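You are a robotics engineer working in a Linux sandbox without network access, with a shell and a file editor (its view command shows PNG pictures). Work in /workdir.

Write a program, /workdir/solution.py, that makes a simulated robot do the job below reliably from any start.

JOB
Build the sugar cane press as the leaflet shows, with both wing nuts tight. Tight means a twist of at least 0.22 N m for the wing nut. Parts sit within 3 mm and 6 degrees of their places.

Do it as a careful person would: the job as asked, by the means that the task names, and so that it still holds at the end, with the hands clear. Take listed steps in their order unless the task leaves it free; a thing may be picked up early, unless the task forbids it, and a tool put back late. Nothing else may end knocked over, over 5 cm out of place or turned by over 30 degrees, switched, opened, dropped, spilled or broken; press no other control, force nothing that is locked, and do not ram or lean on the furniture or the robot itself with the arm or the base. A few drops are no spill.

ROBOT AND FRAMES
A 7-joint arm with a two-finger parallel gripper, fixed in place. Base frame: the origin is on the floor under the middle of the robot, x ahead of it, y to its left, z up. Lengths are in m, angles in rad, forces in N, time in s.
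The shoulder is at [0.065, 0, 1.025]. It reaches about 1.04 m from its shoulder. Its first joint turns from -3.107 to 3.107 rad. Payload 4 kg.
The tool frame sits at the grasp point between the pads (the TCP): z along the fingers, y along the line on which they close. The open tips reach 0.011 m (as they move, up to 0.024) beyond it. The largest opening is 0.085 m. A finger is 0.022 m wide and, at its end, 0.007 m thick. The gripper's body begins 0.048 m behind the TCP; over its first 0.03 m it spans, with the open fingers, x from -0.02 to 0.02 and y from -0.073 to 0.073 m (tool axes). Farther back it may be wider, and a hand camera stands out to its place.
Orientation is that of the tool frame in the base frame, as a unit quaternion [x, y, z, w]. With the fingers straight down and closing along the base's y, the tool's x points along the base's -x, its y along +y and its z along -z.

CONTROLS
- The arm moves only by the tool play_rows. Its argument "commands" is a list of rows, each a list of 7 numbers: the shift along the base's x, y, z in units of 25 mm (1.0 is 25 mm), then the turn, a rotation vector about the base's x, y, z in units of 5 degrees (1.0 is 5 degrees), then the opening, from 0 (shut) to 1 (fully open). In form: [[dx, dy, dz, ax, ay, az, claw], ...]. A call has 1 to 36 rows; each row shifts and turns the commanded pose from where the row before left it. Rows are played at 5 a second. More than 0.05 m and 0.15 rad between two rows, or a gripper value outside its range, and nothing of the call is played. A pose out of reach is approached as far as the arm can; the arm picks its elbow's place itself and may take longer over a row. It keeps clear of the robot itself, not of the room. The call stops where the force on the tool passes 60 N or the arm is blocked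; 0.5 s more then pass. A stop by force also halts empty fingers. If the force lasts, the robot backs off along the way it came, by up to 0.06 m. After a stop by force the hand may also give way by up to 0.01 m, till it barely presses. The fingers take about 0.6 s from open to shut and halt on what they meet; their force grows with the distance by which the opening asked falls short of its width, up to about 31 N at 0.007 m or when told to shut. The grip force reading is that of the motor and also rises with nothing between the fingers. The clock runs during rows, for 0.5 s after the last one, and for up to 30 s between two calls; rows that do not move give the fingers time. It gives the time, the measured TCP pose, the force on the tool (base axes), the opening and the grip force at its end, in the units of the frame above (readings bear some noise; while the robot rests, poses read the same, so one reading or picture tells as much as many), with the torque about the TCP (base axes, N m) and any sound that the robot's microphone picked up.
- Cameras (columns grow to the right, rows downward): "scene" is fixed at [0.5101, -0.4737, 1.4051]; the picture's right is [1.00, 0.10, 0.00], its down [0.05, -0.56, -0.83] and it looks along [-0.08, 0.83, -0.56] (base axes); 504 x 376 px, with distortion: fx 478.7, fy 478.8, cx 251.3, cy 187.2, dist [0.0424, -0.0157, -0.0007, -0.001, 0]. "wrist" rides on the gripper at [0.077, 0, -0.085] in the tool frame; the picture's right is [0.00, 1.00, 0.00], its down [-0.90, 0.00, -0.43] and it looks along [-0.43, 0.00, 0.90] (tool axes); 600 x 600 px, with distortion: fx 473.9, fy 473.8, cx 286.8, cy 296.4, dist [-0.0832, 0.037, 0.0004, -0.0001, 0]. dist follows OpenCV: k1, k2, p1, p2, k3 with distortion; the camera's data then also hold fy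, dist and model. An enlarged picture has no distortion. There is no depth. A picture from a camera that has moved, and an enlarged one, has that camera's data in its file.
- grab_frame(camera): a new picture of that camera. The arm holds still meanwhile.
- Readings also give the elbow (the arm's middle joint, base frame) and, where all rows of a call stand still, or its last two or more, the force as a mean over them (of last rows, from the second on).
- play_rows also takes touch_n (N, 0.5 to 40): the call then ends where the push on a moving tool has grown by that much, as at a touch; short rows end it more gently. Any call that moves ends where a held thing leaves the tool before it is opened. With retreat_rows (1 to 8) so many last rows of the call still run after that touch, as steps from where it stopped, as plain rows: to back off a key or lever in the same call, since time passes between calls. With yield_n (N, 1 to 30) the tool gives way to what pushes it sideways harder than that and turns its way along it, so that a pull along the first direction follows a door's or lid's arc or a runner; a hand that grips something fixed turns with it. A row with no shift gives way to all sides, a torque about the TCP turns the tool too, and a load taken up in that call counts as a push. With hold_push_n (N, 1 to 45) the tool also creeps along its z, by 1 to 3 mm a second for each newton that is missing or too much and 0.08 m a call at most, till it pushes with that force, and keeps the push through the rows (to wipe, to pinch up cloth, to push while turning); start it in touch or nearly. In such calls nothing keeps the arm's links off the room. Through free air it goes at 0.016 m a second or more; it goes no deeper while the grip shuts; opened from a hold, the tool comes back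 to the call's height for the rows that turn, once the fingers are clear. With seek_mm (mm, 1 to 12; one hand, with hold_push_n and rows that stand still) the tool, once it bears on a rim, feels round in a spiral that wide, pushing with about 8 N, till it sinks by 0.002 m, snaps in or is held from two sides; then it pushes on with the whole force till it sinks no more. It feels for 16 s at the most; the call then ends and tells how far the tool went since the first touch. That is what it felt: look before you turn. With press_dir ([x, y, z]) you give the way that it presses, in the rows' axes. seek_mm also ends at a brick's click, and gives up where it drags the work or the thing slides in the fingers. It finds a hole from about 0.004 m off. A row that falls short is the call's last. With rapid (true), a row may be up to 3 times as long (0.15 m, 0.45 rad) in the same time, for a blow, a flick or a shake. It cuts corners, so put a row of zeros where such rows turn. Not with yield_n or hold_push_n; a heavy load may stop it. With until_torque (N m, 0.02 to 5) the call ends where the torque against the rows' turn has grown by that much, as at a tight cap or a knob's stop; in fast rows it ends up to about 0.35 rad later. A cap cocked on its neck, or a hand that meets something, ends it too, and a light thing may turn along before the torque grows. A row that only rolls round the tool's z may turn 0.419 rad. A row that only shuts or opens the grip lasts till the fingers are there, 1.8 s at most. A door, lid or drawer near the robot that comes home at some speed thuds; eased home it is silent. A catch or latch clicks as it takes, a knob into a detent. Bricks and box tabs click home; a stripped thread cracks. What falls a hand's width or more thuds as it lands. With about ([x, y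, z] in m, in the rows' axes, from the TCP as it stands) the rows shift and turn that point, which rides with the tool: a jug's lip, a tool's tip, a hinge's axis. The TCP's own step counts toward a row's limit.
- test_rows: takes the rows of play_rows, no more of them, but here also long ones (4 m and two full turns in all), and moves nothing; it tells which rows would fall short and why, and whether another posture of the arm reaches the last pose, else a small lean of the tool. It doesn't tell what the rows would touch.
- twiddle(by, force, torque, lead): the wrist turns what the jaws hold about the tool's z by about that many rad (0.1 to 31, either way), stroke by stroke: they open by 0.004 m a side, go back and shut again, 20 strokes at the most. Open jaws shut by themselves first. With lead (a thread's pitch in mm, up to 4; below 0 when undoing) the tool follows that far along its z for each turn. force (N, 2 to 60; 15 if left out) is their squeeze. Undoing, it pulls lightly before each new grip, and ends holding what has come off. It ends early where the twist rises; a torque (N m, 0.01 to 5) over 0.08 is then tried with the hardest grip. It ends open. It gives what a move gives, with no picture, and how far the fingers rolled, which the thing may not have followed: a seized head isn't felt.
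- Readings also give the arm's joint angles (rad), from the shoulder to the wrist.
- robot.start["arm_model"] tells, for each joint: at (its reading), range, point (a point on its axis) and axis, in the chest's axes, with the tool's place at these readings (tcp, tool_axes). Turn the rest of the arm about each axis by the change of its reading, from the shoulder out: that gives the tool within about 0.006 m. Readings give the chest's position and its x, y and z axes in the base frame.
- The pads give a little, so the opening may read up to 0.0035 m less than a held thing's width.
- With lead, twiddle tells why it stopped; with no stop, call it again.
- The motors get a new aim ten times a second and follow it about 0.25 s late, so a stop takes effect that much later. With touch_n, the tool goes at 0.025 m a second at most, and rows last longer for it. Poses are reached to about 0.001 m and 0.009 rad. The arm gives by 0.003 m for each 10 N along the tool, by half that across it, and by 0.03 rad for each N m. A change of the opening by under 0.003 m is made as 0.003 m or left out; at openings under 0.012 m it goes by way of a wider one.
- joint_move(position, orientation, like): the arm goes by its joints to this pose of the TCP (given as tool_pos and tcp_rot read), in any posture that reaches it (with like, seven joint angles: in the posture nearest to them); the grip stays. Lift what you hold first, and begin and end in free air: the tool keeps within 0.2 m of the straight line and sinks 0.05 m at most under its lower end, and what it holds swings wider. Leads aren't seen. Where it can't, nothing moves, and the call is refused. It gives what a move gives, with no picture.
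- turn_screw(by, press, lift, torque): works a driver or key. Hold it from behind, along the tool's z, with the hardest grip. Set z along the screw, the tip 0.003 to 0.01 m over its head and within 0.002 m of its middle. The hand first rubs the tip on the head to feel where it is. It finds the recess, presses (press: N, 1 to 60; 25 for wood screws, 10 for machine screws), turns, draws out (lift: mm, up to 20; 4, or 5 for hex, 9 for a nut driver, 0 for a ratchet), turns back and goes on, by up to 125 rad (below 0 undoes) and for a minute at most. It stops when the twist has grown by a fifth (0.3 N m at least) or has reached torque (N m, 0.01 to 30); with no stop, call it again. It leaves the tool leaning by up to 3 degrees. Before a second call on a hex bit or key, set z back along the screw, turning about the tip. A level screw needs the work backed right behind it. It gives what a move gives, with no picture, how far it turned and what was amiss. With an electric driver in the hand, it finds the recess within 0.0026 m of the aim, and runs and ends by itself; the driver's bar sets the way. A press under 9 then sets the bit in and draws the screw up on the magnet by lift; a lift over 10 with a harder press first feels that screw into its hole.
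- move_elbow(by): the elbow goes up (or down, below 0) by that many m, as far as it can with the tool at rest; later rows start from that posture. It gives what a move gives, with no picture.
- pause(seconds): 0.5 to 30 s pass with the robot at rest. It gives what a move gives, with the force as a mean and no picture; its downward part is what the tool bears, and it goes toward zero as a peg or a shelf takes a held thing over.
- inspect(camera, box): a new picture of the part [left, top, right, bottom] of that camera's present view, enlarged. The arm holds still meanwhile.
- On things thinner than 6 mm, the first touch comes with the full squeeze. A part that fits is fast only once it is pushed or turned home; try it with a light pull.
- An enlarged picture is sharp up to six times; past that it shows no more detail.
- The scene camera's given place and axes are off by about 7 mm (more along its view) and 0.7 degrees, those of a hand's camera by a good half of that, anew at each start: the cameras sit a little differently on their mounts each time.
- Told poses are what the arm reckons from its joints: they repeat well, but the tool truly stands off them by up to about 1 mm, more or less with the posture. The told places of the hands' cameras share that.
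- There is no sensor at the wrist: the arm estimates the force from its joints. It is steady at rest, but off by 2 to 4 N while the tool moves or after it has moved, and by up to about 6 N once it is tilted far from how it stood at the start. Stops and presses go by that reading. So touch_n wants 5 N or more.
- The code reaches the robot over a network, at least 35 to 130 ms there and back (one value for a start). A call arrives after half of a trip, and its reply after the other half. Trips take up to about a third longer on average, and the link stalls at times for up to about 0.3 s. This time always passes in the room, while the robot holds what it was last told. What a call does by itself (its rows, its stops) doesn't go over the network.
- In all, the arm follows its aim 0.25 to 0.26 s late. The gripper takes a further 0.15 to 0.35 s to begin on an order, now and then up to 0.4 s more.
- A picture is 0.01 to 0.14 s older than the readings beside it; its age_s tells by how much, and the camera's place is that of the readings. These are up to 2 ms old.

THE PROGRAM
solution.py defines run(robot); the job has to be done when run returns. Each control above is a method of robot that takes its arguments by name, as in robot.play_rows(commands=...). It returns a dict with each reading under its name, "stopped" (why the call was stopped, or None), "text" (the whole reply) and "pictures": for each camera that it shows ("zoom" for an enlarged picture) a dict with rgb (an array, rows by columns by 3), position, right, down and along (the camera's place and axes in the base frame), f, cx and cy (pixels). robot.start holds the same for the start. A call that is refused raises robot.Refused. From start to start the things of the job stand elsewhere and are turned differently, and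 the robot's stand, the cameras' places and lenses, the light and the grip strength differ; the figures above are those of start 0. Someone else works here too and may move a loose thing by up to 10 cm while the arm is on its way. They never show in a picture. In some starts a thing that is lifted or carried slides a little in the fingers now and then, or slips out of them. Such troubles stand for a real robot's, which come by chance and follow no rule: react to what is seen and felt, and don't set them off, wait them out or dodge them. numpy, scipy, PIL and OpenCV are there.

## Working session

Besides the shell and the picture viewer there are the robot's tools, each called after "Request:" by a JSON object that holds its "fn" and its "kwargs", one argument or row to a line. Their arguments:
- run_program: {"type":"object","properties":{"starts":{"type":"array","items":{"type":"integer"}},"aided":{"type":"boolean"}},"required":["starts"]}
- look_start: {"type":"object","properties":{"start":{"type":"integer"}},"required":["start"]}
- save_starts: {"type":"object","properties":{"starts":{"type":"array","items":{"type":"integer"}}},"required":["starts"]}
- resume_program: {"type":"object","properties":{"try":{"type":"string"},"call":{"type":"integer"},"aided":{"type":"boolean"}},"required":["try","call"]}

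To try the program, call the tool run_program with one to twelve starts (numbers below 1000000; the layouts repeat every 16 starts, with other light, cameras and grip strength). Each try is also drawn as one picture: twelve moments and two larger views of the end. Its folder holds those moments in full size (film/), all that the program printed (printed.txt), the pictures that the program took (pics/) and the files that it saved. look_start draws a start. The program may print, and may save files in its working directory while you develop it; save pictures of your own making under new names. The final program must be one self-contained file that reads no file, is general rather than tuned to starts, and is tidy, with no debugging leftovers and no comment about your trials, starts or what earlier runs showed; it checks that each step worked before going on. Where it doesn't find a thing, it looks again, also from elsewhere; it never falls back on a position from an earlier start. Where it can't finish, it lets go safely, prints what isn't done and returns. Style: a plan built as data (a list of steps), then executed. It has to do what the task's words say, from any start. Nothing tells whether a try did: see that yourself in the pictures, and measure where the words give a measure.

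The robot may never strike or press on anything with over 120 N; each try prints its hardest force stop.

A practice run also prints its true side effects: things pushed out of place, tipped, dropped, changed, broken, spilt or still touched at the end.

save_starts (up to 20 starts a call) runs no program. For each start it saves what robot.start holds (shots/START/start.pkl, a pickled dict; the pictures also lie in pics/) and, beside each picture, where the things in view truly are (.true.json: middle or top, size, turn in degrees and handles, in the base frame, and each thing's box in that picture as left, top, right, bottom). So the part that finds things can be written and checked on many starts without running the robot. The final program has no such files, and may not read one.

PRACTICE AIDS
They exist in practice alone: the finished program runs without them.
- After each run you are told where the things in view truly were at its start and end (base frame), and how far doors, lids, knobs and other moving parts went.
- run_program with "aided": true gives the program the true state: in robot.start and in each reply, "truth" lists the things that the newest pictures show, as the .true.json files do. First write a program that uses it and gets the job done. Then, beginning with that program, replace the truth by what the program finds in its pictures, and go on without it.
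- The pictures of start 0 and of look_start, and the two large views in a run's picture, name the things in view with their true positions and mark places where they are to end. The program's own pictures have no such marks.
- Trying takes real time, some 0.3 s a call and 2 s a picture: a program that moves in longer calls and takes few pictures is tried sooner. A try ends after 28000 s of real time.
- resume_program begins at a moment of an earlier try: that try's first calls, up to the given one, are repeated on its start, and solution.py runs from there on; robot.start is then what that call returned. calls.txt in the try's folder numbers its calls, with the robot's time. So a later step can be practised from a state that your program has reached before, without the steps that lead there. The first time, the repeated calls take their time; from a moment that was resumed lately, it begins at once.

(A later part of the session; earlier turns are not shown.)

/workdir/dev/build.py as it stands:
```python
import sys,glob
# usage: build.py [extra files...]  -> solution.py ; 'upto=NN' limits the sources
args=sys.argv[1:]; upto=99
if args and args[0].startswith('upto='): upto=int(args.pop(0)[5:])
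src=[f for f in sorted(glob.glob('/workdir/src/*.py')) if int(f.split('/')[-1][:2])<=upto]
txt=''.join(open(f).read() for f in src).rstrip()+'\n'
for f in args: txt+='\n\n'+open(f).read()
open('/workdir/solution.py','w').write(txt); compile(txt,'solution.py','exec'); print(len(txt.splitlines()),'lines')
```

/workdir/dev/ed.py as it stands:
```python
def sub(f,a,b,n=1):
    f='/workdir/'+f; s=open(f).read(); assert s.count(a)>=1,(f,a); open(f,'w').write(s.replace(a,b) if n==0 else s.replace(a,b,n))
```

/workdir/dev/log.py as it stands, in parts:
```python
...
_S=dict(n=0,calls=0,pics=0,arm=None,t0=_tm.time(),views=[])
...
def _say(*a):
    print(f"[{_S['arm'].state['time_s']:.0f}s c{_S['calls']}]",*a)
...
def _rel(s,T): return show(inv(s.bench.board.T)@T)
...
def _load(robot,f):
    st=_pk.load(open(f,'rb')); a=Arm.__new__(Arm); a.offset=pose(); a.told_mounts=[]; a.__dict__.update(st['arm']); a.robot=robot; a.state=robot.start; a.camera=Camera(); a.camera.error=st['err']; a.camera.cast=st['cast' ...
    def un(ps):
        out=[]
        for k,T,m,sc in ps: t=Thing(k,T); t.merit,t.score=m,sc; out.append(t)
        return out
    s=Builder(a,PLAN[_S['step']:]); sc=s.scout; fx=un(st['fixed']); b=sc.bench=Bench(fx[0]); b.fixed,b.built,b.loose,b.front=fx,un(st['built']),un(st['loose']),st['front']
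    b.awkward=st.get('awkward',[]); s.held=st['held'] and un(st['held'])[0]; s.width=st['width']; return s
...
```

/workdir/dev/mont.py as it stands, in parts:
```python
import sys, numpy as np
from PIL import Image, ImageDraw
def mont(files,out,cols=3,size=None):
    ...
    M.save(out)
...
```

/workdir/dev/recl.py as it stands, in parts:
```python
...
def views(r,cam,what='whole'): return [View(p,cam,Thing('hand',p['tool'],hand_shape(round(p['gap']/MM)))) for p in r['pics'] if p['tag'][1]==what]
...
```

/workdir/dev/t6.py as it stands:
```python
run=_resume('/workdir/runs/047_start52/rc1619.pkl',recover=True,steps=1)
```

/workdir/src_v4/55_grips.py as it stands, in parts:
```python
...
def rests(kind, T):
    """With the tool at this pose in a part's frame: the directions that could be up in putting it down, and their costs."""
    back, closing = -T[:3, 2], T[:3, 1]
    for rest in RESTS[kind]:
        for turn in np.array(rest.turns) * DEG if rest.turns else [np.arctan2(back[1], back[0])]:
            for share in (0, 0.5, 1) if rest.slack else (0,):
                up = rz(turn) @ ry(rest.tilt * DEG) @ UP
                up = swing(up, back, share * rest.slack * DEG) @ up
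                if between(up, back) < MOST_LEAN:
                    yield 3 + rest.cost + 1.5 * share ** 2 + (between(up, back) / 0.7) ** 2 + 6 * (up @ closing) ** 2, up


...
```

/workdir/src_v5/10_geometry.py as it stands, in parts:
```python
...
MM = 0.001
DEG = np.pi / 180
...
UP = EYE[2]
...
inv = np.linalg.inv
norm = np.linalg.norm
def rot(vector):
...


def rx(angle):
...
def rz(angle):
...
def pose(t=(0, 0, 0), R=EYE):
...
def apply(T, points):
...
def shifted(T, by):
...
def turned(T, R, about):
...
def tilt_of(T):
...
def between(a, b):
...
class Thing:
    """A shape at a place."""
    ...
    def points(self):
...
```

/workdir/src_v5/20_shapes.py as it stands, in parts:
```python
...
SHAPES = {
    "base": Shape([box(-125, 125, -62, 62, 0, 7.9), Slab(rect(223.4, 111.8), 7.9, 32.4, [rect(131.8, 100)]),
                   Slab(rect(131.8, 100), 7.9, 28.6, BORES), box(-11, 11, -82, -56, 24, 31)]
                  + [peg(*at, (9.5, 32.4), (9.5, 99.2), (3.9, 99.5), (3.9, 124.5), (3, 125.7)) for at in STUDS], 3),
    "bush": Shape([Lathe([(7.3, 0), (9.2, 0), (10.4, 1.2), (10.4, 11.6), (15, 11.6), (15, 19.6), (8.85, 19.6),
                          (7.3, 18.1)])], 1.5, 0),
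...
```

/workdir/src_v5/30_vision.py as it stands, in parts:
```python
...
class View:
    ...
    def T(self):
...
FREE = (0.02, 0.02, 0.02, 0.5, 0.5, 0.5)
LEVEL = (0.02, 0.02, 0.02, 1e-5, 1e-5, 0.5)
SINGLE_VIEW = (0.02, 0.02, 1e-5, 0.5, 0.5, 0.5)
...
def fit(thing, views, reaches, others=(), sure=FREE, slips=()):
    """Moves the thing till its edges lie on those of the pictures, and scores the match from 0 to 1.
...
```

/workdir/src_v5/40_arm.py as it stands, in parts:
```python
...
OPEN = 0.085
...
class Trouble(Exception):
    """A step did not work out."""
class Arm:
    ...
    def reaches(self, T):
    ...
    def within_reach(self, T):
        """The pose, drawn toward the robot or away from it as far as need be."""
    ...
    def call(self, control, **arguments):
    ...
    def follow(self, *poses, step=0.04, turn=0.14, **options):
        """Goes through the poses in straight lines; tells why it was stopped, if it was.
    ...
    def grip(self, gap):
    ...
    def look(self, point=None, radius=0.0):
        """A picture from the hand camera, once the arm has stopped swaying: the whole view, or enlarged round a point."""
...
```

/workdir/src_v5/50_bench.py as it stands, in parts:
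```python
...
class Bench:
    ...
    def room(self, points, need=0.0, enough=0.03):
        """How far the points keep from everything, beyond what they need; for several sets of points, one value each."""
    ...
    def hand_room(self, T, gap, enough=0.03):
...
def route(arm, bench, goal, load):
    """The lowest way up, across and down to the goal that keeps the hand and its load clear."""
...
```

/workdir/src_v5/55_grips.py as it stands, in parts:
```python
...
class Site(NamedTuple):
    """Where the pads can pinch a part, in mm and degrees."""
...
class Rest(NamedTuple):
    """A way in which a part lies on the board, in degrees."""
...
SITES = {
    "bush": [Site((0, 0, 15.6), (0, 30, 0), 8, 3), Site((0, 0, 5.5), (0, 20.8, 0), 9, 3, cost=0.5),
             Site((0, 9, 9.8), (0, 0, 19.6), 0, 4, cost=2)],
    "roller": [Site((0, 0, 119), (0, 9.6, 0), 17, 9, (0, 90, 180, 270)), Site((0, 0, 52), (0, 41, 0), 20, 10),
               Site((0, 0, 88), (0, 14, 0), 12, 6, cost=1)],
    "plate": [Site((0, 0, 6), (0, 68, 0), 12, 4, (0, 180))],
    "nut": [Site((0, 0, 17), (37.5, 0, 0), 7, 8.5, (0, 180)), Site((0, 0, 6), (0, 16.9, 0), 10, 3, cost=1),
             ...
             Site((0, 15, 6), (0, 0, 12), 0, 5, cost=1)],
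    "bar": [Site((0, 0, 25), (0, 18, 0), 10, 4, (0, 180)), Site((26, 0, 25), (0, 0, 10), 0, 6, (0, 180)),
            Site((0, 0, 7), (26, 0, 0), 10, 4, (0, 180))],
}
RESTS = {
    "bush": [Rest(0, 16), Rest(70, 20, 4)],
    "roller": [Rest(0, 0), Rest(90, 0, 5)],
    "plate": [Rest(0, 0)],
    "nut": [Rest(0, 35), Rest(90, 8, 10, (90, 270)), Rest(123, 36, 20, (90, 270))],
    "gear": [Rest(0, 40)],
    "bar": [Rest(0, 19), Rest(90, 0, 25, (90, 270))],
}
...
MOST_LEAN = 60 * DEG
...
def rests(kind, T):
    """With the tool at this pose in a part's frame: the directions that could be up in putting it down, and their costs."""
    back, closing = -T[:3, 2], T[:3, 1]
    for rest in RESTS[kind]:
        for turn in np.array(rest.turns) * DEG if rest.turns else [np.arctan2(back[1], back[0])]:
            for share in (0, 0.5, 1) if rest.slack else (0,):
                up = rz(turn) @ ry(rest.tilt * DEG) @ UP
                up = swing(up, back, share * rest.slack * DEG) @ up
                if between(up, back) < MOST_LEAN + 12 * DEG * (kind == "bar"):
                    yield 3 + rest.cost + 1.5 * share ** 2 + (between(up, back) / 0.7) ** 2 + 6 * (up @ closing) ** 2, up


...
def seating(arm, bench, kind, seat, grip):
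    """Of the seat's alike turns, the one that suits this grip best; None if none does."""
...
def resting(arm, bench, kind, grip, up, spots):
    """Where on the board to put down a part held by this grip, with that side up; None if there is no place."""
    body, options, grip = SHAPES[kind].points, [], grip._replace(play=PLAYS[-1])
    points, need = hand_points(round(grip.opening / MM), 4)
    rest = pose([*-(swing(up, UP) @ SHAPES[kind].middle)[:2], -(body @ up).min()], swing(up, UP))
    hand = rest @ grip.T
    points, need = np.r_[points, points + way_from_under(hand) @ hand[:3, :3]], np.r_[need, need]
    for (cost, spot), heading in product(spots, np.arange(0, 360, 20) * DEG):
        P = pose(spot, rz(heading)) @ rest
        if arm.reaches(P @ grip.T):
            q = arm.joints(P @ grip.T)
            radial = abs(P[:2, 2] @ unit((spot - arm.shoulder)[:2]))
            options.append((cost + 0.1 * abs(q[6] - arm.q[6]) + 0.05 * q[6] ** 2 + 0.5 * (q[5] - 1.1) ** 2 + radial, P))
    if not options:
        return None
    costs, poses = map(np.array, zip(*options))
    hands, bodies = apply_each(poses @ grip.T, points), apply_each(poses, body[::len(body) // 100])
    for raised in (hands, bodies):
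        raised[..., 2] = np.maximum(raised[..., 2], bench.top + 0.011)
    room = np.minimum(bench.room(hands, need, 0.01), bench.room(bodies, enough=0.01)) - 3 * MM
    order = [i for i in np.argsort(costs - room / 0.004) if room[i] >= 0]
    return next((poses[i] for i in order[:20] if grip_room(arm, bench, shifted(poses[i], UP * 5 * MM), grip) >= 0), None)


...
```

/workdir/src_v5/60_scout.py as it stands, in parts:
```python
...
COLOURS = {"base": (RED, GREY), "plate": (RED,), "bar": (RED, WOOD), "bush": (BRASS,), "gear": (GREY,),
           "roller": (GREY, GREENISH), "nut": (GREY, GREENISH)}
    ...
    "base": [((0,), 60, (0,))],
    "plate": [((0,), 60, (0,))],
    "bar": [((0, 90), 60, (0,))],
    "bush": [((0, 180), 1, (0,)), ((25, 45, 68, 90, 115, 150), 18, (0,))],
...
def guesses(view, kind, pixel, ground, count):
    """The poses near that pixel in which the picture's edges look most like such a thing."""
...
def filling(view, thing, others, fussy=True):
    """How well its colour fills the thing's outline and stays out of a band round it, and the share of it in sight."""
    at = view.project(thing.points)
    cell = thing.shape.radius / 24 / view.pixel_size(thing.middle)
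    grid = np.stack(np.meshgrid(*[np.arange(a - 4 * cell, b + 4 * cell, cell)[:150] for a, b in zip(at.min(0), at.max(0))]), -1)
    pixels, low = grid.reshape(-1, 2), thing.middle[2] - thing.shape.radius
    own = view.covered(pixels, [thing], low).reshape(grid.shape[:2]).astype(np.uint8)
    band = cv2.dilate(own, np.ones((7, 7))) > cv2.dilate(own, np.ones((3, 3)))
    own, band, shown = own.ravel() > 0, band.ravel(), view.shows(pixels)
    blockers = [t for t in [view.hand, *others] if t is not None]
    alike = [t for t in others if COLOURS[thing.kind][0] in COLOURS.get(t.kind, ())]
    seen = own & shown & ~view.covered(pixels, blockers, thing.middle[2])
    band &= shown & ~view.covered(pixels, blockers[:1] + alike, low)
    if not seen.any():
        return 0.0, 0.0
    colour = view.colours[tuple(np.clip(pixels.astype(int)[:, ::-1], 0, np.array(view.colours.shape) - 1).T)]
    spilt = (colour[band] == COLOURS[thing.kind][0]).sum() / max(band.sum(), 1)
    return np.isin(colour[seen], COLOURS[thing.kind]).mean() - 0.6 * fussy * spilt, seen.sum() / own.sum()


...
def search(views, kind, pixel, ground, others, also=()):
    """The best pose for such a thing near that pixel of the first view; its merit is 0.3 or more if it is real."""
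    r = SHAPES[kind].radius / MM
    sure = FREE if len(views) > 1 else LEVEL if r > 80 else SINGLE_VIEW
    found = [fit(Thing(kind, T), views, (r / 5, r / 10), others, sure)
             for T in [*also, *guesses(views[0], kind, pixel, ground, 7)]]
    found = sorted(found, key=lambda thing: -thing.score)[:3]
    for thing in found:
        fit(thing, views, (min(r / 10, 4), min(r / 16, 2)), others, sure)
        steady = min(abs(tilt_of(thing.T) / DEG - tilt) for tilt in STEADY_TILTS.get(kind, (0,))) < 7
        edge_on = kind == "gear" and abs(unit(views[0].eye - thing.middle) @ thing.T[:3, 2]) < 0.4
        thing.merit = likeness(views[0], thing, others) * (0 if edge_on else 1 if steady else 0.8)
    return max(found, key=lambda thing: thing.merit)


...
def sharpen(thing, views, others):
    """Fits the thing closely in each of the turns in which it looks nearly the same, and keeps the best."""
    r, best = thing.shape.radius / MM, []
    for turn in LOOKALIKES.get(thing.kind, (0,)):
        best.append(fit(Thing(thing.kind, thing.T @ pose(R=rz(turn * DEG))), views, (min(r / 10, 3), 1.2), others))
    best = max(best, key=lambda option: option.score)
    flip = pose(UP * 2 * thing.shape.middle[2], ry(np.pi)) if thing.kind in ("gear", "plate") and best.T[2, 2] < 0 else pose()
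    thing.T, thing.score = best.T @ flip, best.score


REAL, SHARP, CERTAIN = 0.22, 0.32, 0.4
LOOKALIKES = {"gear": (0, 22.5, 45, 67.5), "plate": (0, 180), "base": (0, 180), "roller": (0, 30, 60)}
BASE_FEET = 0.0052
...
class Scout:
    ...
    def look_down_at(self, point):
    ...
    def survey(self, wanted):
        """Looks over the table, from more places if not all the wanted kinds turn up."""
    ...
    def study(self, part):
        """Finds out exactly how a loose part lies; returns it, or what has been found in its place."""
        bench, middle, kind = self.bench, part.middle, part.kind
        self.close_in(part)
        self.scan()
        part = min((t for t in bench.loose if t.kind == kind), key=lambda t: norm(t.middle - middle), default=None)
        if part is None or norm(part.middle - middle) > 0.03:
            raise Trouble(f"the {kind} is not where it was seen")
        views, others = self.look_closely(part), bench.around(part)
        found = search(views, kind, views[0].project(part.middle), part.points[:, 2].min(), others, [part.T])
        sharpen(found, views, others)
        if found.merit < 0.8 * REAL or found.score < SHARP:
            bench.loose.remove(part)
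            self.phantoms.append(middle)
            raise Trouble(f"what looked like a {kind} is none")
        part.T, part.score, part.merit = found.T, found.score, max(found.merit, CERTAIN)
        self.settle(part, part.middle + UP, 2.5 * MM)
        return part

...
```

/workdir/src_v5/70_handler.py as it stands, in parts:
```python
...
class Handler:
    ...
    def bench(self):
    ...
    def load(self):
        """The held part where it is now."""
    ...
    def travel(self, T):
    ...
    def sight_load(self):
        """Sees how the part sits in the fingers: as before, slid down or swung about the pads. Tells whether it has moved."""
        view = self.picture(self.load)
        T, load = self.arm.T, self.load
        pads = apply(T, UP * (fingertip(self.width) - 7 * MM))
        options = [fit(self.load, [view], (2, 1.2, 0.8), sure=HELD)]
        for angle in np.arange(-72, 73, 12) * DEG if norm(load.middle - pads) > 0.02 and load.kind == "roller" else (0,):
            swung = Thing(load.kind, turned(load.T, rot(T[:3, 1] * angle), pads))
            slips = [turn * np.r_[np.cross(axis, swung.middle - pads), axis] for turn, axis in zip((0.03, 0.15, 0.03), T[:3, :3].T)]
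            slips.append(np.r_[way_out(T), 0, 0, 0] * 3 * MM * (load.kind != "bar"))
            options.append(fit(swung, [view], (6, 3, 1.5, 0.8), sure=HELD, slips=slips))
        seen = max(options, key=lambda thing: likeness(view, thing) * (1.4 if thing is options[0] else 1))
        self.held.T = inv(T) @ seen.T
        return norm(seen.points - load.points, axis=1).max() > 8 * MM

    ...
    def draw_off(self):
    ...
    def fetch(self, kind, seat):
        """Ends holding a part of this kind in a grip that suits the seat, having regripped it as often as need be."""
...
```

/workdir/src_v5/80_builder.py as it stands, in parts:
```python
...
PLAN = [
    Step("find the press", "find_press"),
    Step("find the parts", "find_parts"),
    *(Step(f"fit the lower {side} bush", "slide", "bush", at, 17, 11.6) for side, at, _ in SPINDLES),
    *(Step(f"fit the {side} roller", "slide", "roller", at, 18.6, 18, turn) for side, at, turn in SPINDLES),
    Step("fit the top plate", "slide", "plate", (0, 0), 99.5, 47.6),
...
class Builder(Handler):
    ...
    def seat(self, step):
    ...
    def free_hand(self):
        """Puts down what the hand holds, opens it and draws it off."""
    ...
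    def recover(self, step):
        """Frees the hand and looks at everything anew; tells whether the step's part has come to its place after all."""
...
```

```bash
cd /workdir && for r in 036_start3 041_start35 041_start37 041_start38 041_start39 041_start40 047_start52 047_start56 047_start57; do grep -B6 "^To .*not in the fingers" runs/$r/printed.txt | awk '/guarded(8|6)/{g=$1" "$2} /load/{l=l" L"} /left the tool/{s=$1" "$2" "$6" "$7" "$8" "$9} /^To/{print "'$r'", $0, "| grip at", g, "| loads", l, "| drop", s; g="";l="";s=""}'; done | cut -c1-220
```

```text
036_start3 To fit the right gear: the gear is not in the fingers. | grip at [1004s c767] | loads  L | drop [1011s c772] stopped in row 12:
041_start35 To put on the left wing nut: the nut is not in the fingers. | grip at [457s c446] | loads  | drop 
041_start37 To fit the turning bar: the bar is not in the fingers. | grip at [1333s c1007] | loads  | drop [1336s c1010] stopped in row 3:
041_start38 To fit the upper left bush: the bush is not in the fingers. | grip at [418s c359] | loads  L | drop [426s c364] stopped in row 11:
041_start38 To fit the turning bar: the bar is not in the fingers. | grip at [1267s c954] | loads  | drop [1269s c956] stopped in row 3:
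041_start39 To fit the left roller: the roller is not in the fingers. | grip at [329s c328] | loads  L | drop [337s c334] stopped in row 3:
041_start39 To fit the upper left bush: the bush is not in the fingers. | grip at [666s c664] | loads  | drop [671s c667] stopped in row 3:
041_start39 To fit the upper right bush: the bush is not in the fingers. | grip at [803s c772] | loads  L | drop [810s c777] stopped in row 6:
041_start39 To fit the upper right bush: the bush is not in the fingers. | grip at [904s c872] | loads  L | drop [910s c877] stopped in row 6:
041_start39 To put on the right wing nut: the nut is not in the fingers. | grip at [1120s c1063] | loads  L | drop [1130s c1068] stopped in row 20:
041_start39 To fit the back gear: the gear is not in the fingers. | grip at [1603s c1401] | loads  L | drop [1609s c1406] stopped in row 4:
041_start40 To put on the left wing nut: the nut is not in the fingers. | grip at [605s c517] | loads  | drop 
041_start40 To put on the left wing nut: the nut is not in the fingers. | grip at [658s c552] | loads  | drop 
041_start40 To put on the right wing nut: the nut is not in the fingers. | grip at [787s c645] | loads  | drop 
047_start52 To fit the back roller: the roller is not in the fingers. | grip at [219s c213] | loads  | drop [222s c216] stopped in row 3:
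047_start52 To fit the upper left bush: the bush is not in the fingers. | grip at [509s c477] | loads  L | drop [516s c482] stopped in row 12:
047_start52 To fit the upper left bush: the bush is not in the fingers. | grip at [586s c591] | loads  L | drop [591s c596] stopped in row 4:
047_start52 To fit the upper right bush: the bush is not in the fingers. | grip at [806s c798] | loads  | drop [809s c801] stopped in row 3:
047_start52 To put on the right wing nut: the nut is not in the fingers. | grip at [1484s c1498] | loads  L | drop [1492s c1503] stopped in row 12:
047_start56 To fit the upper right bush: the bush is not in the fingers. | grip at [531s c459] | loads  L | drop [537s c464] stopped in row 12:
047_start56 To put on the right wing nut: the nut is not in the fingers. | grip at [693s c575] | loads  L | drop [699s c580] stopped in row 8:
047_start56 To put on the right wing nut: the nut is not in the fingers. | grip at [774s c635] | loads  | drop [777s c638] stopped in row 2:
047_start56 To fit the right gear: the gear is not in the fingers. | grip at [1299s c979] | loads  L | drop [1307s c985] stopped in row 4:
047_start57 To fit the lower left bush: the bush is not in the fingers. | grip at [132s c126] | loads  | drop 
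```

```bash
cd /workdir && cat > dev/t10.py <<'EOF'
SITES['bar']=[SITES['bar'][0],SITES['bar'][1]._replace(cost=6),Site((113,0,52),(21.8,0,0),20,6,(0,180))]
RESTS['bar']=[Rest(0,6),Rest(90,0,25,(90,270))]
def _topple(b,rng):
    B=b.bench.board.T; kind=b.held.kind
    for _ in range(500):
        P=B@pose([rng.uniform(-0.33,0.33),rng.uniform(-0.1,0.1),0.012],rz(rng.uniform(0,7))@rx(40*DEG))
        pts=apply(P,SHAPES[kind].points); pts=np.r_[pts,apply(P@pose(R=rx(50*DEG)),SHAPES[kind].points)]; pts[:,2]=np.maximum(pts[:,2],b.bench.top+0.015)
        if b.arm.reaches(P@b.grip.T) and b.arm.reaches(shifted(P@b.grip.T,UP*0.05)) and b.bench.room(pts)>0.01 and b.bench.hand_room(P@b.grip.T,0.04)>0.005 and np.abs(apply(inv(B),pts)[:,1]).max()<0.15: break
    else: raise Trouble('no spot')
    b.travel(P@b.grip.T); b.held=None; b.arm.grip(0.04); b.arm.follow(shifted(b.arm.T,-b.arm.T[:3,2]*0.05)); b.draw_off()
    b.arm.asked_gap=OPEN; b.scout.look_down_at(P[:3,3])
def run(robot):
  try:
    b=_load(robot,'/workdir/runs/047_start49/ck548.pkl'); step=PLAN[-1]; rng=np.random.default_rng(1)
    for n in range(5):
      try:
        b.fetch('bar',b.seat(step)); _say('HELD UPRIGHT',n); _topple(b,rng)
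      except Trouble:
        b.free_hand(); b.arm.asked_gap=OPEN; b.scout.survey(['bar'])
  except Exception: print(_tb.format_exc()[-1500:])
EOF
python3 dev/build.py dev/log.py dev/t10.py
```

```text
2289 lines
```

Request:
{"fn": "resume_program", "kwargs": {
  "try": "047_start49",
  "call": 548
}}

```text
start 49: the program ran to its end; ended at 966 s after 213 calls; force stops 0; side effects: none; picture: runs/063_start49/film.png
truly, at the start (base frame, m): red press base middle [0.435, 0.463, 0.817], turned -45.0 degrees; brass bush middle [0.38, 0.638, 0.762], turned 31.0 degrees; brass bush middle [0.025, 0.569, 0.753], turned 81.0 degrees; fluted roller middle [0.168, 0.486, 0.816], turned 37.0 degrees; iron gear middle [0.484, 0.261, 0.758], turned -67.0 degrees; brass bush middle [0.054, 0.666, 0.762], turned -4.0 degrees; brass bush middle [0.185, 0.665, 0.762], turned 50.0 degrees; fluted roller middle [0.301, 0.458, 0.773], turned -132.0 degrees; iron gear middle [0.559, 0.529, 0.758], turned -22.0 degrees; brass bush middle [0.26, 0.776, 0.762], turned -76.0 degrees; brass bush middle [0.262, 0.673, 0.762], turned 160.0 degrees; fluted roller middle [0.203, 0.732, 0.816], turned 173.0 degrees; iron gear middle [0.657, 0.244, 0.758], turned 56.0 degrees; red top plate middle [0.682, 0.329, 0.766], turned -45.0 degrees; turning bar middle [0.329, 0.357, 0.787], turned -45.0 degrees; wing nut middle [0.605, 0.081, 0.76], turned -92.0 degrees
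truly, at the end (base frame, m): red press base middle [0.435, 0.463, 0.817], turned -45.0 degrees; brass bush middle [0.454, 0.438, 0.866], turned -57.0 degrees; fluted roller middle [0.453, 0.482, 0.84], turned 44.0 degrees; iron gear middle [0.484, 0.261, 0.758], turned -67.0 degrees; brass bush middle [0.409, 0.481, 0.866], turned -47.0 degrees; brass bush middle [0.454, 0.438, 0.784], turned -35.0 degrees; fluted roller middle [0.453, 0.438, 0.84], turned -124.0 degrees; iron gear middle [0.559, 0.529, 0.758], turned -22.0 degrees; brass bush middle [0.453, 0.482, 0.866], turned -109.0 degrees; fluted roller middle [0.409, 0.481, 0.84], turned 148.0 degrees; iron gear middle [0.657, 0.244, 0.758], turned 56.0 degrees; red top plate middle [0.442, 0.471, 0.862], turned -45.0 degrees; turning bar middle [0.622, 0.15, 0.787], turned 0.0 degrees; wing nut middle [0.605, 0.082, 0.76], turned -92.0 degrees; wing nut middle [0.377, 0.535, 0.886], turned 136.0 degrees
 c642]    reach_round bar 0.70 shift [ 0.1 -1.8  0. ] turn [-0.6  0.4 -0.1]
[805s c644]    guarded8 free left [ 0.5 -0.1  0.4] F [-0.8  0.9  0.9]
[808s c648]    load 0.34/0.33 gap 17.9 shift [ 0.1 -0.1  0.4] turn [ 0.  -0.3  0.1]
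[808s c648] HELD UPRIGHT 2
[825s c658]   scan +bar[341, -45, 10]t90m0.68
[834s c670]   study bar score 0.63 moved 1.6 tilt 94 [320.  -17.7  14.1] yaw 37.9 lean [73.6 57.9]
[834s c670]   plan w21.8 play 6.0 lean 49 up 0 1.3s
[844s c674]    reach_round bar 0.56 shift [-0.3  4.3 -0. ] turn [-0.4  0.4  1.2]
[847s c676]    guarded8 free left [ 0.7 -0.3 -0.3] F [-1.3  1.1 -2.8]
[856s c681]    load 0.02/0.02 gap 21.6 shift [0.2 0.1 0.1] turn [-0.8  0.5  0.5]
[862s c684]    load 0.01/0.02 gap 21.6 shift [0.7 0.4 4.2] turn [-0.3  9.  -1.6]
[864s c686]    load 0.03/0.05 gap 21.6 shift [-1.7  0.4  0.6] turn [ 0.1  1.7 -1.2]
[869s c689]    guarded6 free left [-1.   0.1  1.3] F [-1.7 -1.2  3.1]
[872s c692]   put [350. -53.  -0.] yaw 64.9 lean [-0.  0.]
[877s c698]   scan -bar[350, -53, 35]t0m1.00 +bar[371, -66, 37]t0m0.68
[882s c702]   study bar score 0.60 moved 24.7 tilt 1 [371.1 -66.5   0.5] yaw -128.1 lean [-0.3 -0.4]
[882s c702]   plan w18.0 play 6.0 lean 1 up None 0.1s
[885s c704]    reach_round bar 0.75 shift [0.3 0.4 0. ] turn [0.3 0.9 0. ]
[888s c706]    guarded8 free left [-0.3  0.1 -0.3] F [-1.1  0.2  0.8]
[891s c710]    load 0.33/0.33 gap 17.9 shift [-0.   0.2  0.3] turn [ 0.1 -0.2 -0. ]
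[891s c710] HELD UPRIGHT 3
[891s c710]    trouble: no spot
[891s c711]    load 0.33/0.32 gap 17.9 shift [-0.   0.   0.1] turn [ 0.1  0.1 -0. ]
[895s c713]    load 0.33/0.33 gap 17.9 shift [-0.  -0.   0.1] turn [-0.  0.  0.]
[899s c716]    guarded6 free left [ 0.5 -0.8  3.2] F [-1.8  0.3  1.6]
[903s c719]   put [350. -53.  -0.] yaw -135.1 lean [-0.  0.]
[921s c728] survey {'gear': 3, 'nut': 1, 'bar': 1}
[931s c742]   study bar score 0.59 moved 3.7 tilt 21 [358.2 -57.8   2.8] yaw -134.9 lean [-13.9 -15.7]
[931s c742]   plan w18.0 play 6.0 lean 21 up None 0.1s
[939s c746]    reach_round bar 0.64 shift [-1.5  0.2 -0. ] turn [ 1.9  0.4 -0.1]
[942s c748]    guarded8 free left [ 0.6 -0.4  0.3] F [-0.8  1.3  3.2]
[944s c749]    call play_rows stop: stopped in row 1: the held thing left the tool; the commanded pose is now the measured one F [ 1.  -0.3  2.1] gap 0.0 q3 0.04 
[944s c749]    trouble: the bar is not in the fingers
[944s c749]    LOST gap 0.0 for 18.0
[966s c761]   scan +bar[353, -53, 23]t0m0.55
[966s c761] survey {'gear': 3, 'nut': 1, 'bar': 1}
```

```bash
cd /workdir/runs/063_start49 && head -48 printed.txt | cut -c1-190; python3 ../../dev/mont.py /tmp/m.png 5 380 $(ls v*.jpg | grep -v scan | sed -n '4,9p;19,26p;30,31p')
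```

```text
[672s c551]    call pause stop:  F [-1.1 -0.9 -0.6] gap 85.1 q3 -0.08 
[679s c561]   study bar score 0.61 moved 1.2 tilt 1 [   0.1 -115.9    0.6] yaw 179.8 lean [-0.6  0.3]
[679s c561]   plan w18.0 play 6.0 lean 1 up None 0.1s
[686s c565]    reach_round bar 0.63 shift [0.1 0.3 0. ] turn [ 0.5 -0.9  0.1]
[689s c567]    guarded8 free left [ 0.  -0.1 -0.4] F [0.1 0.7 1.3]
[692s c571]    load 0.28/0.30 gap 17.9 shift [-0.1 -0.1  0.1] turn [-0.2 -0.2 -0. ]
[692s c571] HELD UPRIGHT 0
[713s c582]   scan +bar[-313, 7, 12]t90m0.59
[723s c593]   study bar score 0.64 moved 0.9 tilt 94 [-283.9   24.4   14.7] yaw -58.4 lean [ 49.3 -80.1]
[723s c593]   plan w21.8 play 6.0 lean 49 up 0 1.0s
[737s c599]    reach_round bar 0.60 shift [ 0.7  0.3 -0. ] turn [0.2 0.1 0. ]
[740s c601]    guarded8 free left [-0.3 -0.3  0.3] F [-1.4  0.1  1.1]
[749s c606]    load 0.10/0.11 gap 21.6 shift [0.  0.1 0. ] turn [0.1 0.1 0.4]
[757s c610]    call pause stop:  F [-0.9  0.2 -3.1] gap 21.6 q3 -0.41 
[757s c611]    load 0.13/0.12 gap 21.6 shift [ 0. -0.  0.] turn [ 0.3 -0.1  0.3]
[760s c613]    guarded6 free left [ 0.8 -0.3  1.2] F [-0.4 -0.3  0.5]
[764s c616]   put [-270.  -89.    0.] yaw -55.1 lean [-0.  0.]
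[767s c619]   scan -bar[-270, -89, 35]t0m1.00 +bar[-295, -109, 35]t0m0.55
[767s c619]    trouble: the bar is not where it was seen
[784s c631] survey {'gear': 3, 'nut': 1, 'bar': 1}
[793s c638]   study bar score 0.58 moved 0.6 tilt 0 [-294.8 -109.5   -0. ] yaw 138.3 lean [ 0.3 -0. ]
[793s c638]   plan w18.0 play 6.0 lean 0 up None 0.0s
[802s c642]    reach_round bar 0.70 shift [ 0.1 -1.8  0. ] turn [-0.6  0.4 -0.1]
[805s c644]    guarded8 free left [ 0.5 -0.1  0.4] F [-0.8  0.9  0.9]
[808s c648]    load 0.34/0.33 gap 17.9 shift [ 0.1 -0.1  0.4] turn [ 0.  -0.3  0.1]
[808s c648] HELD UPRIGHT 2
[825s c658]   scan +bar[341, -45, 10]t90m0.68
[834s c670]   study bar score 0.63 moved 1.6 tilt 94 [320.  -17.7  14.1] yaw 37.9 lean [73.6 57.9]
[834s c670]   plan w21.8 play 6.0 lean 49 up 0 1.3s
[844s c674]    reach_round bar 0.56 shift [-0.3  4.3 -0. ] turn [-0.4  0.4  1.2]
[847s c676]    guarded8 free left [ 0.7 -0.3 -0.3] F [-1.3  1.1 -2.8]
[856s c681]    load 0.02/0.02 gap 21.6 shift [0.2 0.1 0.1] turn [-0.8  0.5  0.5]
[862s c684]    load 0.01/0.02 gap 21.6 shift [0.7 0.4 4.2] turn [-0.3  9.  -1.6]
[864s c686]    load 0.03/0.05 gap 21.6 shift [-1.7  0.4  0.6] turn [ 0.1  1.7 -1.2]
[869s c689]    guarded6 free left [-1.   0.1  1.3] F [-1.7 -1.2  3.1]
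[872s c692]   put [350. -53.  -0.] yaw 64.9 lean [-0.  0.]
[877s c698]   scan -bar[350, -53, 35]t0m1.00 +bar[371, -66, 37]t0m0.68
[882s c702]   study bar score 0.60 moved 24.7 tilt 1 [371.1 -66.5   0.5] yaw -128.1 lean [-0.3 -0.4]
[882s c702]   plan w18.0 play 6.0 lean 1 up None 0.1s
[885s c704]    reach_round bar 0.75 shift [0.3 0.4 0. ] turn [0.3 0.9 0. ]
[888s c706]    guarded8 free left [-0.3  0.1 -0.3] F [-1.1  0.2  0.8]
[891s c710]    load 0.33/0.33 gap 17.9 shift [-0.   0.2  0.3] turn [ 0.1 -0.2 -0. ]
[891s c710] HELD UPRIGHT 3
[891s c710]    trouble: no spot
[891s c711]    load 0.33/0.32 gap 17.9 shift [-0.   0.   0.1] turn [ 0.1  0.1 -0. ]
[895s c713]    load 0.33/0.33 gap 17.9 shift [-0.  -0.   0.1] turn [-0.  0.  0.]
[899s c716]    guarded6 free left [ 0.5 -0.8  3.2] F [-1.8  0.3  1.6]
[903s c719]   put [350. -53.  -0.] yaw -135.1 lean [-0.  0.]
```

View /tmp/m.png

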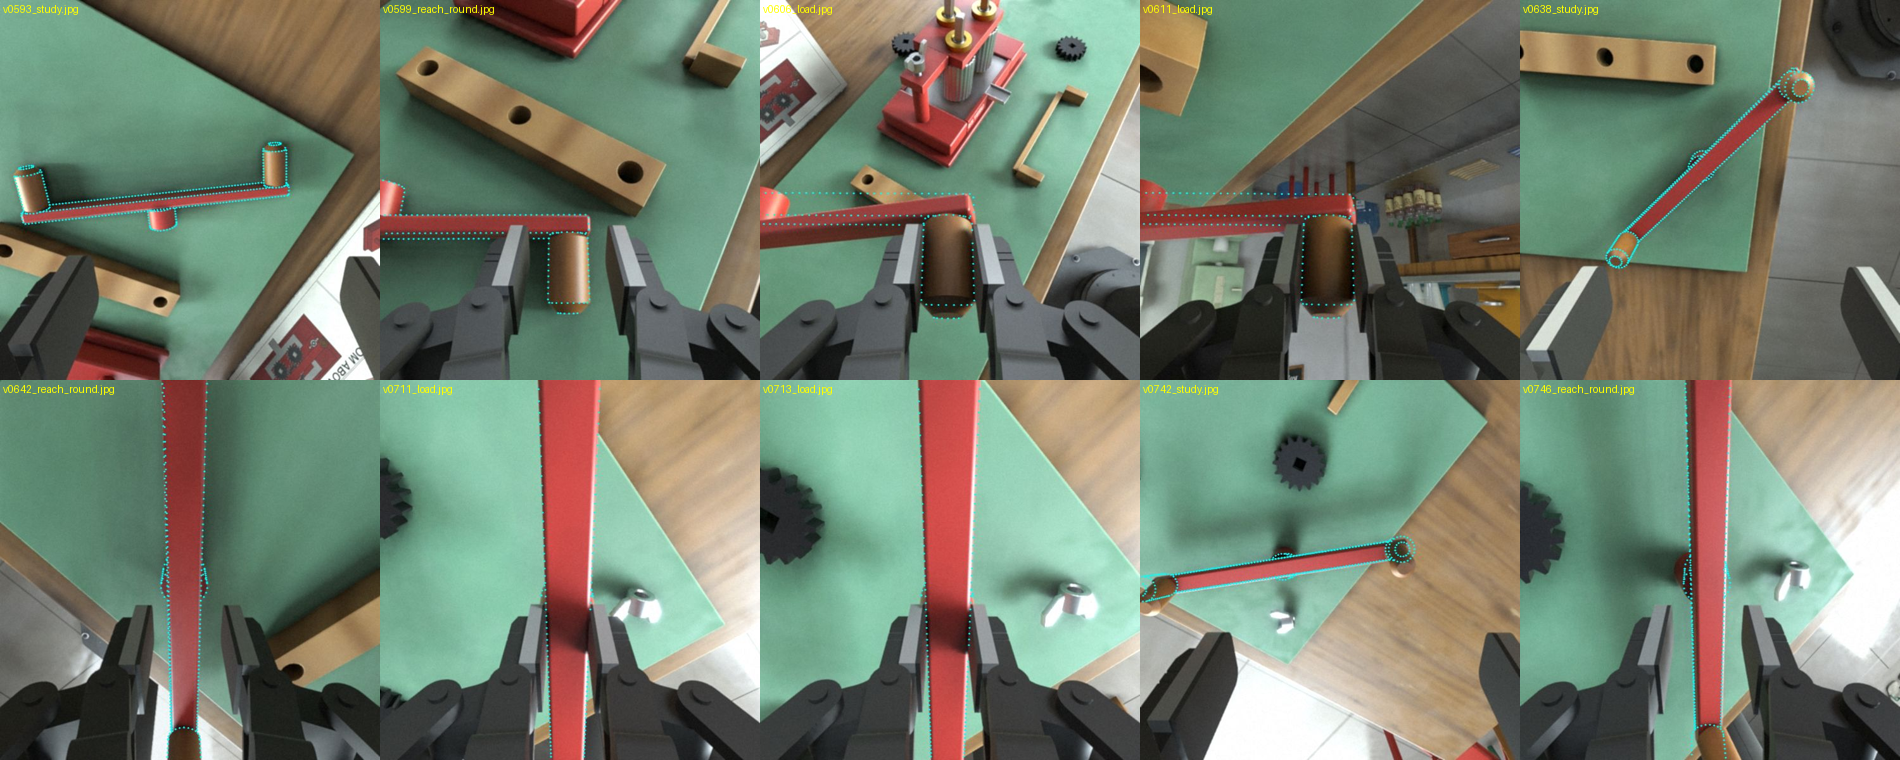

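```bash
cd /workdir && export OMP_NUM_THREADS=1 OPENBLAS_NUM_THREADS=1 && python3 - <<'EOF'
exec(open('/workdir/dev/ed.py').read())
sub('src/55_grips.py','''    "bar": [Site((0, 0, 25), (0, 18, 0), 10, 4, (0, 180)), Site((26, 0, 25), (0, 0, 10), 0, 6, (0, 180)),
            Site((0, 0, 7), (26, 0, 0), 10, 4, (0, 180))],''','''    "bar": [Site((0, 0, 25), (0, 18, 0), 10, 4, (0, 180)), Site((26, 0, 25), (0, 0, 10), 0, 6, (0, 180)),
            Site((113, 0, 52), (21.8, 0, 0), 20, 6, (0, 180))],''')
sub('src/55_grips.py','''    "plate": [Site((0, 0, 6), (0, 68, 0), 12, 4, (0, 180))],''','''    "plate": [Site((0, 0, 6), (0, 68, 0), 12, 4, (0, 180)), Site((68, 0, 6), (0, 30, 0), 12, 4, (0, 180))],''')
sub('src/55_grips.py','''"bar": [Rest(0, 19), Rest(90, 0, 25, (90, 270))],''','''"bar": [Rest(0, 6), Rest(92, 0, 25, (90, 270))],''')
sub('src/55_grips.py','''between(up, back) < MOST_LEAN + 12 * DEG * (kind == "bar"):''','''between(up, back) < MOST_LEAN:''')
sub('src/55_grips.py','''    order = [i for i in np.argsort(costs - room / 0.004) if room[i] >= 0]''','''    overhang = np.maximum(bench.board.shape.low[1] + 0.03 - apply(inv(bench.board.T), bodies)[..., 1].min(1), 0)
    order = [i for i in np.argsort(costs - room / 0.004 + overhang / 0.015) if room[i] >= 0]''')
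sub('src/60_scout.py','''    "plate": [((0,), 60, (0,))],
    "bar": [((0, 90), 60, (0,))],''','''    "plate": [((0,), 60, (0,)), ((20, 40, 65), 40, (0, 90, 180))],
    "bar": [((0, 93), 60, (0,)), ((45, 135, 180), 40, (0,))],''')
sub('src/60_scout.py','''    return np.isin(colour[seen], COLOURS[thing.kind]).mean() - 0.6 * fussy * spilt, seen.sum() / own.sum()''','''    fill = min(np.isin(colour[seen], COLOURS[thing.kind]).mean(), 4 * (colour[seen] == COLOURS[thing.kind][0]).mean())
    return fill - 0.6 * fussy * spilt, seen.sum() / own.sum()''')
sub('src/60_scout.py','''    r = SHAPES[kind].radius / MM
    sure = FREE if len(views) > 1 else LEVEL if r > 80 else SINGLE_VIEW
    found = [fit(Thing(kind, T), views, (r / 5, r / 10), others, sure)
             for T in [*also, *guesses(views[0], kind, pixel, ground, 7)]]
    found = sorted(found, key=lambda thing: -thing.score)[:3]
    for thing in found:
        fit(thing, views, (min(r / 10, 4), min(r / 16, 2)), others, sure)
''','''    r = SHAPES[kind].radius / MM

    def fitted(T, reaches):
        sure = FREE if len(views) > 1 else SINGLE_VIEW if r < 80 else LEVEL if tilt_of(T) < DEG else FREE
        return fit(Thing(kind, T), views, reaches, others, sure)

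    found = [fitted(T, (r / 5, r / 10)) for T in [*also, *guesses(views[0], kind, pixel, ground, 7)]]
    found = [fitted(thing.T, (min(r / 10, 4), min(r / 16, 2))) for thing in sorted(found, key=lambda thing: -thing.score)[:3]]
    for thing in found:
''')
sub('src/60_scout.py','''    for turn in LOOKALIKES.get(thing.kind, (0,)):
        best.append(fit(Thing(thing.kind, thing.T @ pose(R=rz(turn * DEG))), views, (min(r / 10, 3), 1.2), others))
''','''    for turn in np.array(LOOKALIKES.get(thing.kind, (0,))) * DEG:
        change = turned(pose(), rx(turn), UP * 25 * MM) if thing.kind == "bar" else pose(R=rz(turn))
        best.append(fit(Thing(thing.kind, thing.T @ change), views, (min(r / 10, 3), 1.2), others))
''')
sub('src/60_scout.py','''"base": (0, 180), "roller": (0, 30, 60)}''','''"base": (0, 180), "roller": (0, 30, 60),
              "bar": range(-40, 41, 8)}''')
sub('src/60_scout.py','''norm(part.middle - middle) > 0.03:''','''norm(part.middle - middle) > max(0.03, part.shape.radius / 2):''')
sub('src/70_handler.py','''        for angle in np.arange(-72, 73, 12) * DEG if norm(load.middle - pads) > 0.02 and load.kind == "roller" else (0,):
            swung = Thing(load.kind, turned(load.T, rot(T[:3, 1] * angle), pads))
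''','''        pivot, step = (load.T[:3, 2], 5 * DEG) if load.kind == "bar" else (T[:3, 1], 12 * DEG)
        for angle in np.arange(-6, 7) * step if norm(load.middle - pads) > 0.02 else (0,):
            swung = Thing(load.kind, turned(load.T, rot(pivot * angle), pads))
''')
EOF
grep -n "middle - pads" src/70_handler.py; cat dev/env.py; grep -n "^def " dev/tools.py
```

```text
56:        for angle in np.arange(-6, 7) * step if norm(load.middle - pads) > 0.02 else (0,):
58:            slips = [turn * np.r_[np.cross(axis, swung.middle - pads), axis] for turn, axis in zip((0.03, 0.15, 0.03), T[:3, :3].T)]
import glob as _g
for _f in sorted(_g.glob('/workdir/src/*.py'))+['/workdir/dev/tools.py']: exec(compile(open(_f).read(),_f,'exec'))
2:def draw(view,things,scale=1,others=()):
8:def sheet(ims,name='pics/m.png',cols=3):
14:def load_views(f):
21:def show(T): return f"{np.round(T[:3,3]*1000,2)} yaw {yaw_of(T)/DEG:.1f} lean {np.round(rotvec(swing(UP,T[:3,2]))[:2]/DEG,2)}"
22:def edge_report(thing,views,reach=0.8):
```

```bash
cd /workdir && cat > dev/drop.py <<'EOF'
def _drop(b,step,rng,lo=0.25):
    arm=b.arm; S=seating(arm,b.bench,step.kind,shifted(b.seat(step),UP*1.5*MM),b.grip); T=shifted(S@b.grip.T,UP*(step.entry*MM+0.055))
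    rows=arm.rows(route(arm,b.bench,arm.within_reach(T),b.held.points[::3]),0.04,0.14); k=int(rng.uniform(lo,1)*len(rows))
    rows=rows[:k+2]; rows=[r[:6]+[min(1,(b.width+0.01)/OPEN) if i>=k-2 else r[6]] for i,r in enumerate(rows)]
    if len(rows)>36: arm.call('play_rows',commands=rows[:-20]); rows=rows[-20:]
    arm.asked_gap=rows[-1][6]*OPEN; arm.call('play_rows',commands=rows); arm.call('pause',seconds=1.5); _say('DROPPED at',k,_rel(b,b.load.T)); b.held=None
    cv2.imwrite(f"v{_S['calls']:04d}_dropped.jpg",arm.look().rgb[...,::-1])
def _drops(path,step,seed,n):
  def run(robot):
    try:
        b=_load(robot,path); rng=np.random.default_rng(seed); b.todo=[step]; step_=step
        for i in range(n+1):
            for attempt in range(6):
                try:
                    if (attempt or i) and b.recover(step): _say('IN PLACE BY LUCK'); return
                    b.fetch(step.kind,b.seat(step)); break
                except Trouble as e: pass
            else: _say('GAVE UP'); return
            _say('HELD UPRIGHT',i,'attempt',attempt)
            if i<n: _drop(b,step,rng)
    except Exception: print(_tb.format_exc()[-1500:])
  return run
EOF
echo "run=_drops('/workdir/runs/047_start49/ck333.pkl',PLAN[8],1,7)" > dev/t6.py; python3 dev/build.py dev/log.py dev/drop.py dev/t6.py
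```

```text
2301 lines
```

Request:
{"fn": "resume_program", "kwargs": {
  "try": "047_start49",
  "call": 333
}}

```text
start 49: the program ran to its end; ended at 934 s after 433 calls; force stops 0; side effects: none; picture: runs/064_start49/film.png
truly, at the start (base frame, m): red press base middle [0.435, 0.463, 0.817], turned -45.0 degrees; brass bush middle [0.38, 0.638, 0.762], turned 31.0 degrees; brass bush middle [0.025, 0.569, 0.753], turned 81.0 degrees; fluted roller middle [0.168, 0.486, 0.816], turned 37.0 degrees; iron gear middle [0.484, 0.261, 0.758], turned -67.0 degrees; brass bush middle [0.054, 0.666, 0.762], turned -4.0 degrees; brass bush middle [0.185, 0.665, 0.762], turned 50.0 degrees; fluted roller middle [0.301, 0.458, 0.773], turned -132.0 degrees; iron gear middle [0.559, 0.529, 0.758], turned -22.0 degrees; brass bush middle [0.26, 0.776, 0.762], turned -76.0 degrees; brass bush middle [0.262, 0.673, 0.762], turned 160.0 degrees; fluted roller middle [0.203, 0.732, 0.816], turned 173.0 degrees; iron gear middle [0.657, 0.244, 0.758], turned 56.0 degrees; red top plate middle [0.682, 0.329, 0.766], turned -45.0 degrees; turning bar middle [0.329, 0.357, 0.787], turned -45.0 degrees; wing nut middle [0.605, 0.081, 0.76], turned -92.0 degrees
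truly, at the end (base frame, m): red press base middle [0.435, 0.463, 0.817], turned -45.0 degrees; brass bush middle [0.453, 0.482, 0.784], turned 61.0 degrees; brass bush middle [0.025, 0.569, 0.753], turned 81.0 degrees; fluted roller middle [0.452, 0.482, 0.84], turned 44.0 degrees; iron gear middle [0.484, 0.261, 0.758], turned -67.0 degrees; brass bush middle [0.054, 0.666, 0.762], turned -4.0 degrees; brass bush middle [0.454, 0.437, 0.784], turned -35.0 degrees; fluted roller middle [0.453, 0.438, 0.84], turned -124.0 degrees; iron gear middle [0.56, 0.239, 0.758], turned -121.0 degrees; brass bush middle [0.26, 0.776, 0.762], turned -76.0 degrees; fluted roller middle [0.409, 0.481, 0.84], turned 148.0 degrees; iron gear middle [0.657, 0.244, 0.758], turned 56.0 degrees; red top plate middle [0.557, 0.456, 0.782], turned 133.0 degrees; turning bar middle [0.329, 0.357, 0.787], turned -45.0 degrees; wing nut middle [0.605, 0.081, 0.76], turned -92.0 degrees; wing nut middle [0.501, 0.091, 0.751], turned 102.0 degrees
41s c614]   study plate score 0.72 moved 0.6 tilt 50 [ 91.4 112.2  26.1] yaw -2.3 lean [-50.1   2. ]
[747s c620]   study gear score 0.70 moved 0.9 tilt 27 [ 41.6 173.1  -0.9] yaw -160.7 lean [-27.2  -0.1]
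[747s c620]   plan w48.1 play 6.0 lean 8 up 20 2.6s
[753s c622]    reach_round gear 0.71 shift [-0.2 -0.3 -0. ] turn [-0.1  0.5 -0.1]
[756s c624]    guarded8 free left [-0.1 -0.8  0. ] F [-0.3  0.1  0.5]
[762s c628]    load 0.68/0.68 gap 48.0 shift [ 0.  0. -0.] turn [-0.  -0.5  0.1]
[770s c631]    load 0.72/0.74 gap 48.0 shift [ 0.1 -0.   0.4] turn [ 0.1 -1.9  0.2]
[775s c634]    guarded6 free left [-0.4 -0.3  2.9] F [0.3 0.5 2.2]
[778s c637]   put [248.  -34.4  -0. ] yaw 104.9 lean [-0.  0.]
[778s c637]   MAKE ROOM True
[786s c643]   study plate score 0.72 moved 0.3 tilt 50 [ 91.3 112.   26.3] yaw -2.3 lean [-50.2   2. ]
[786s c643]   MAKE ROOM False
[786s c643]   DRAG plan None
[786s c643]    trouble: there is no way to take the plate
[786s c643] !! recover
[795s c649]    call pause stop:  F [-0.8 -0.4  0.4] gap 85.1 q3 -0.34 
[795s c651]    in place: None
[814s c668] survey {'bush': 3, 'bar': 1, 'gear': 3, 'nut': 2, 'plate': 1}
[822s c674]   study plate score 0.73 moved 0.4 tilt 50 [ 91. 112.  26.] yaw -2.3 lean [-50.1   2. ]
[822s c674]   MAKE ROOM False
[822s c674]   DRAG plan None
[822s c674]    trouble: there is no way to take the plate
[822s c674] !! recover
[832s c681]    in place: None
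[853s c698] survey {'bush': 3, 'bar': 1, 'gear': 3, 'nut': 2, 'plate': 1}
[861s c704]   study plate score 0.72 moved 0.5 tilt 50 [ 91.1 111.8  25.5] yaw -2.3 lean [-50.1   2.1]
[861s c704]   MAKE ROOM False
[861s c704]   DRAG plan None
[861s c704]    trouble: there is no way to take the plate
[861s c704] !! recover
[870s c711]    in place: None
[891s c729] survey {'bush': 3, 'bar': 1, 'gear': 3, 'nut': 2, 'plate': 1}
[898s c735]   study plate score 0.72 moved 0.5 tilt 50 [ 90.9 112.2  25.8] yaw -2.2 lean [-50.1   2.1]
[898s c735]   MAKE ROOM False
[898s c735]   DRAG plan None
[898s c735]    trouble: there is no way to take the plate
[898s c735] !! recover
[906s c741]    in place: None
[923s c757]    call pause stop:  F [-0.5  1.5  1.7] gap 85.1 q3 -0.02 
[927s c760] survey {'bush': 3, 'bar': 1, 'gear': 3, 'nut': 2, 'plate': 1}
[934s c766]   study plate score 0.71 moved 1.1 tilt 50 [ 91.4 111.9  26.8] yaw -2.3 lean [-50.3   2. ]
[934s c766]   MAKE ROOM False
[934s c766]   DRAG plan None
[934s c766]    trouble: there is no way to take the plate
[934s c766] GAVE UP
```

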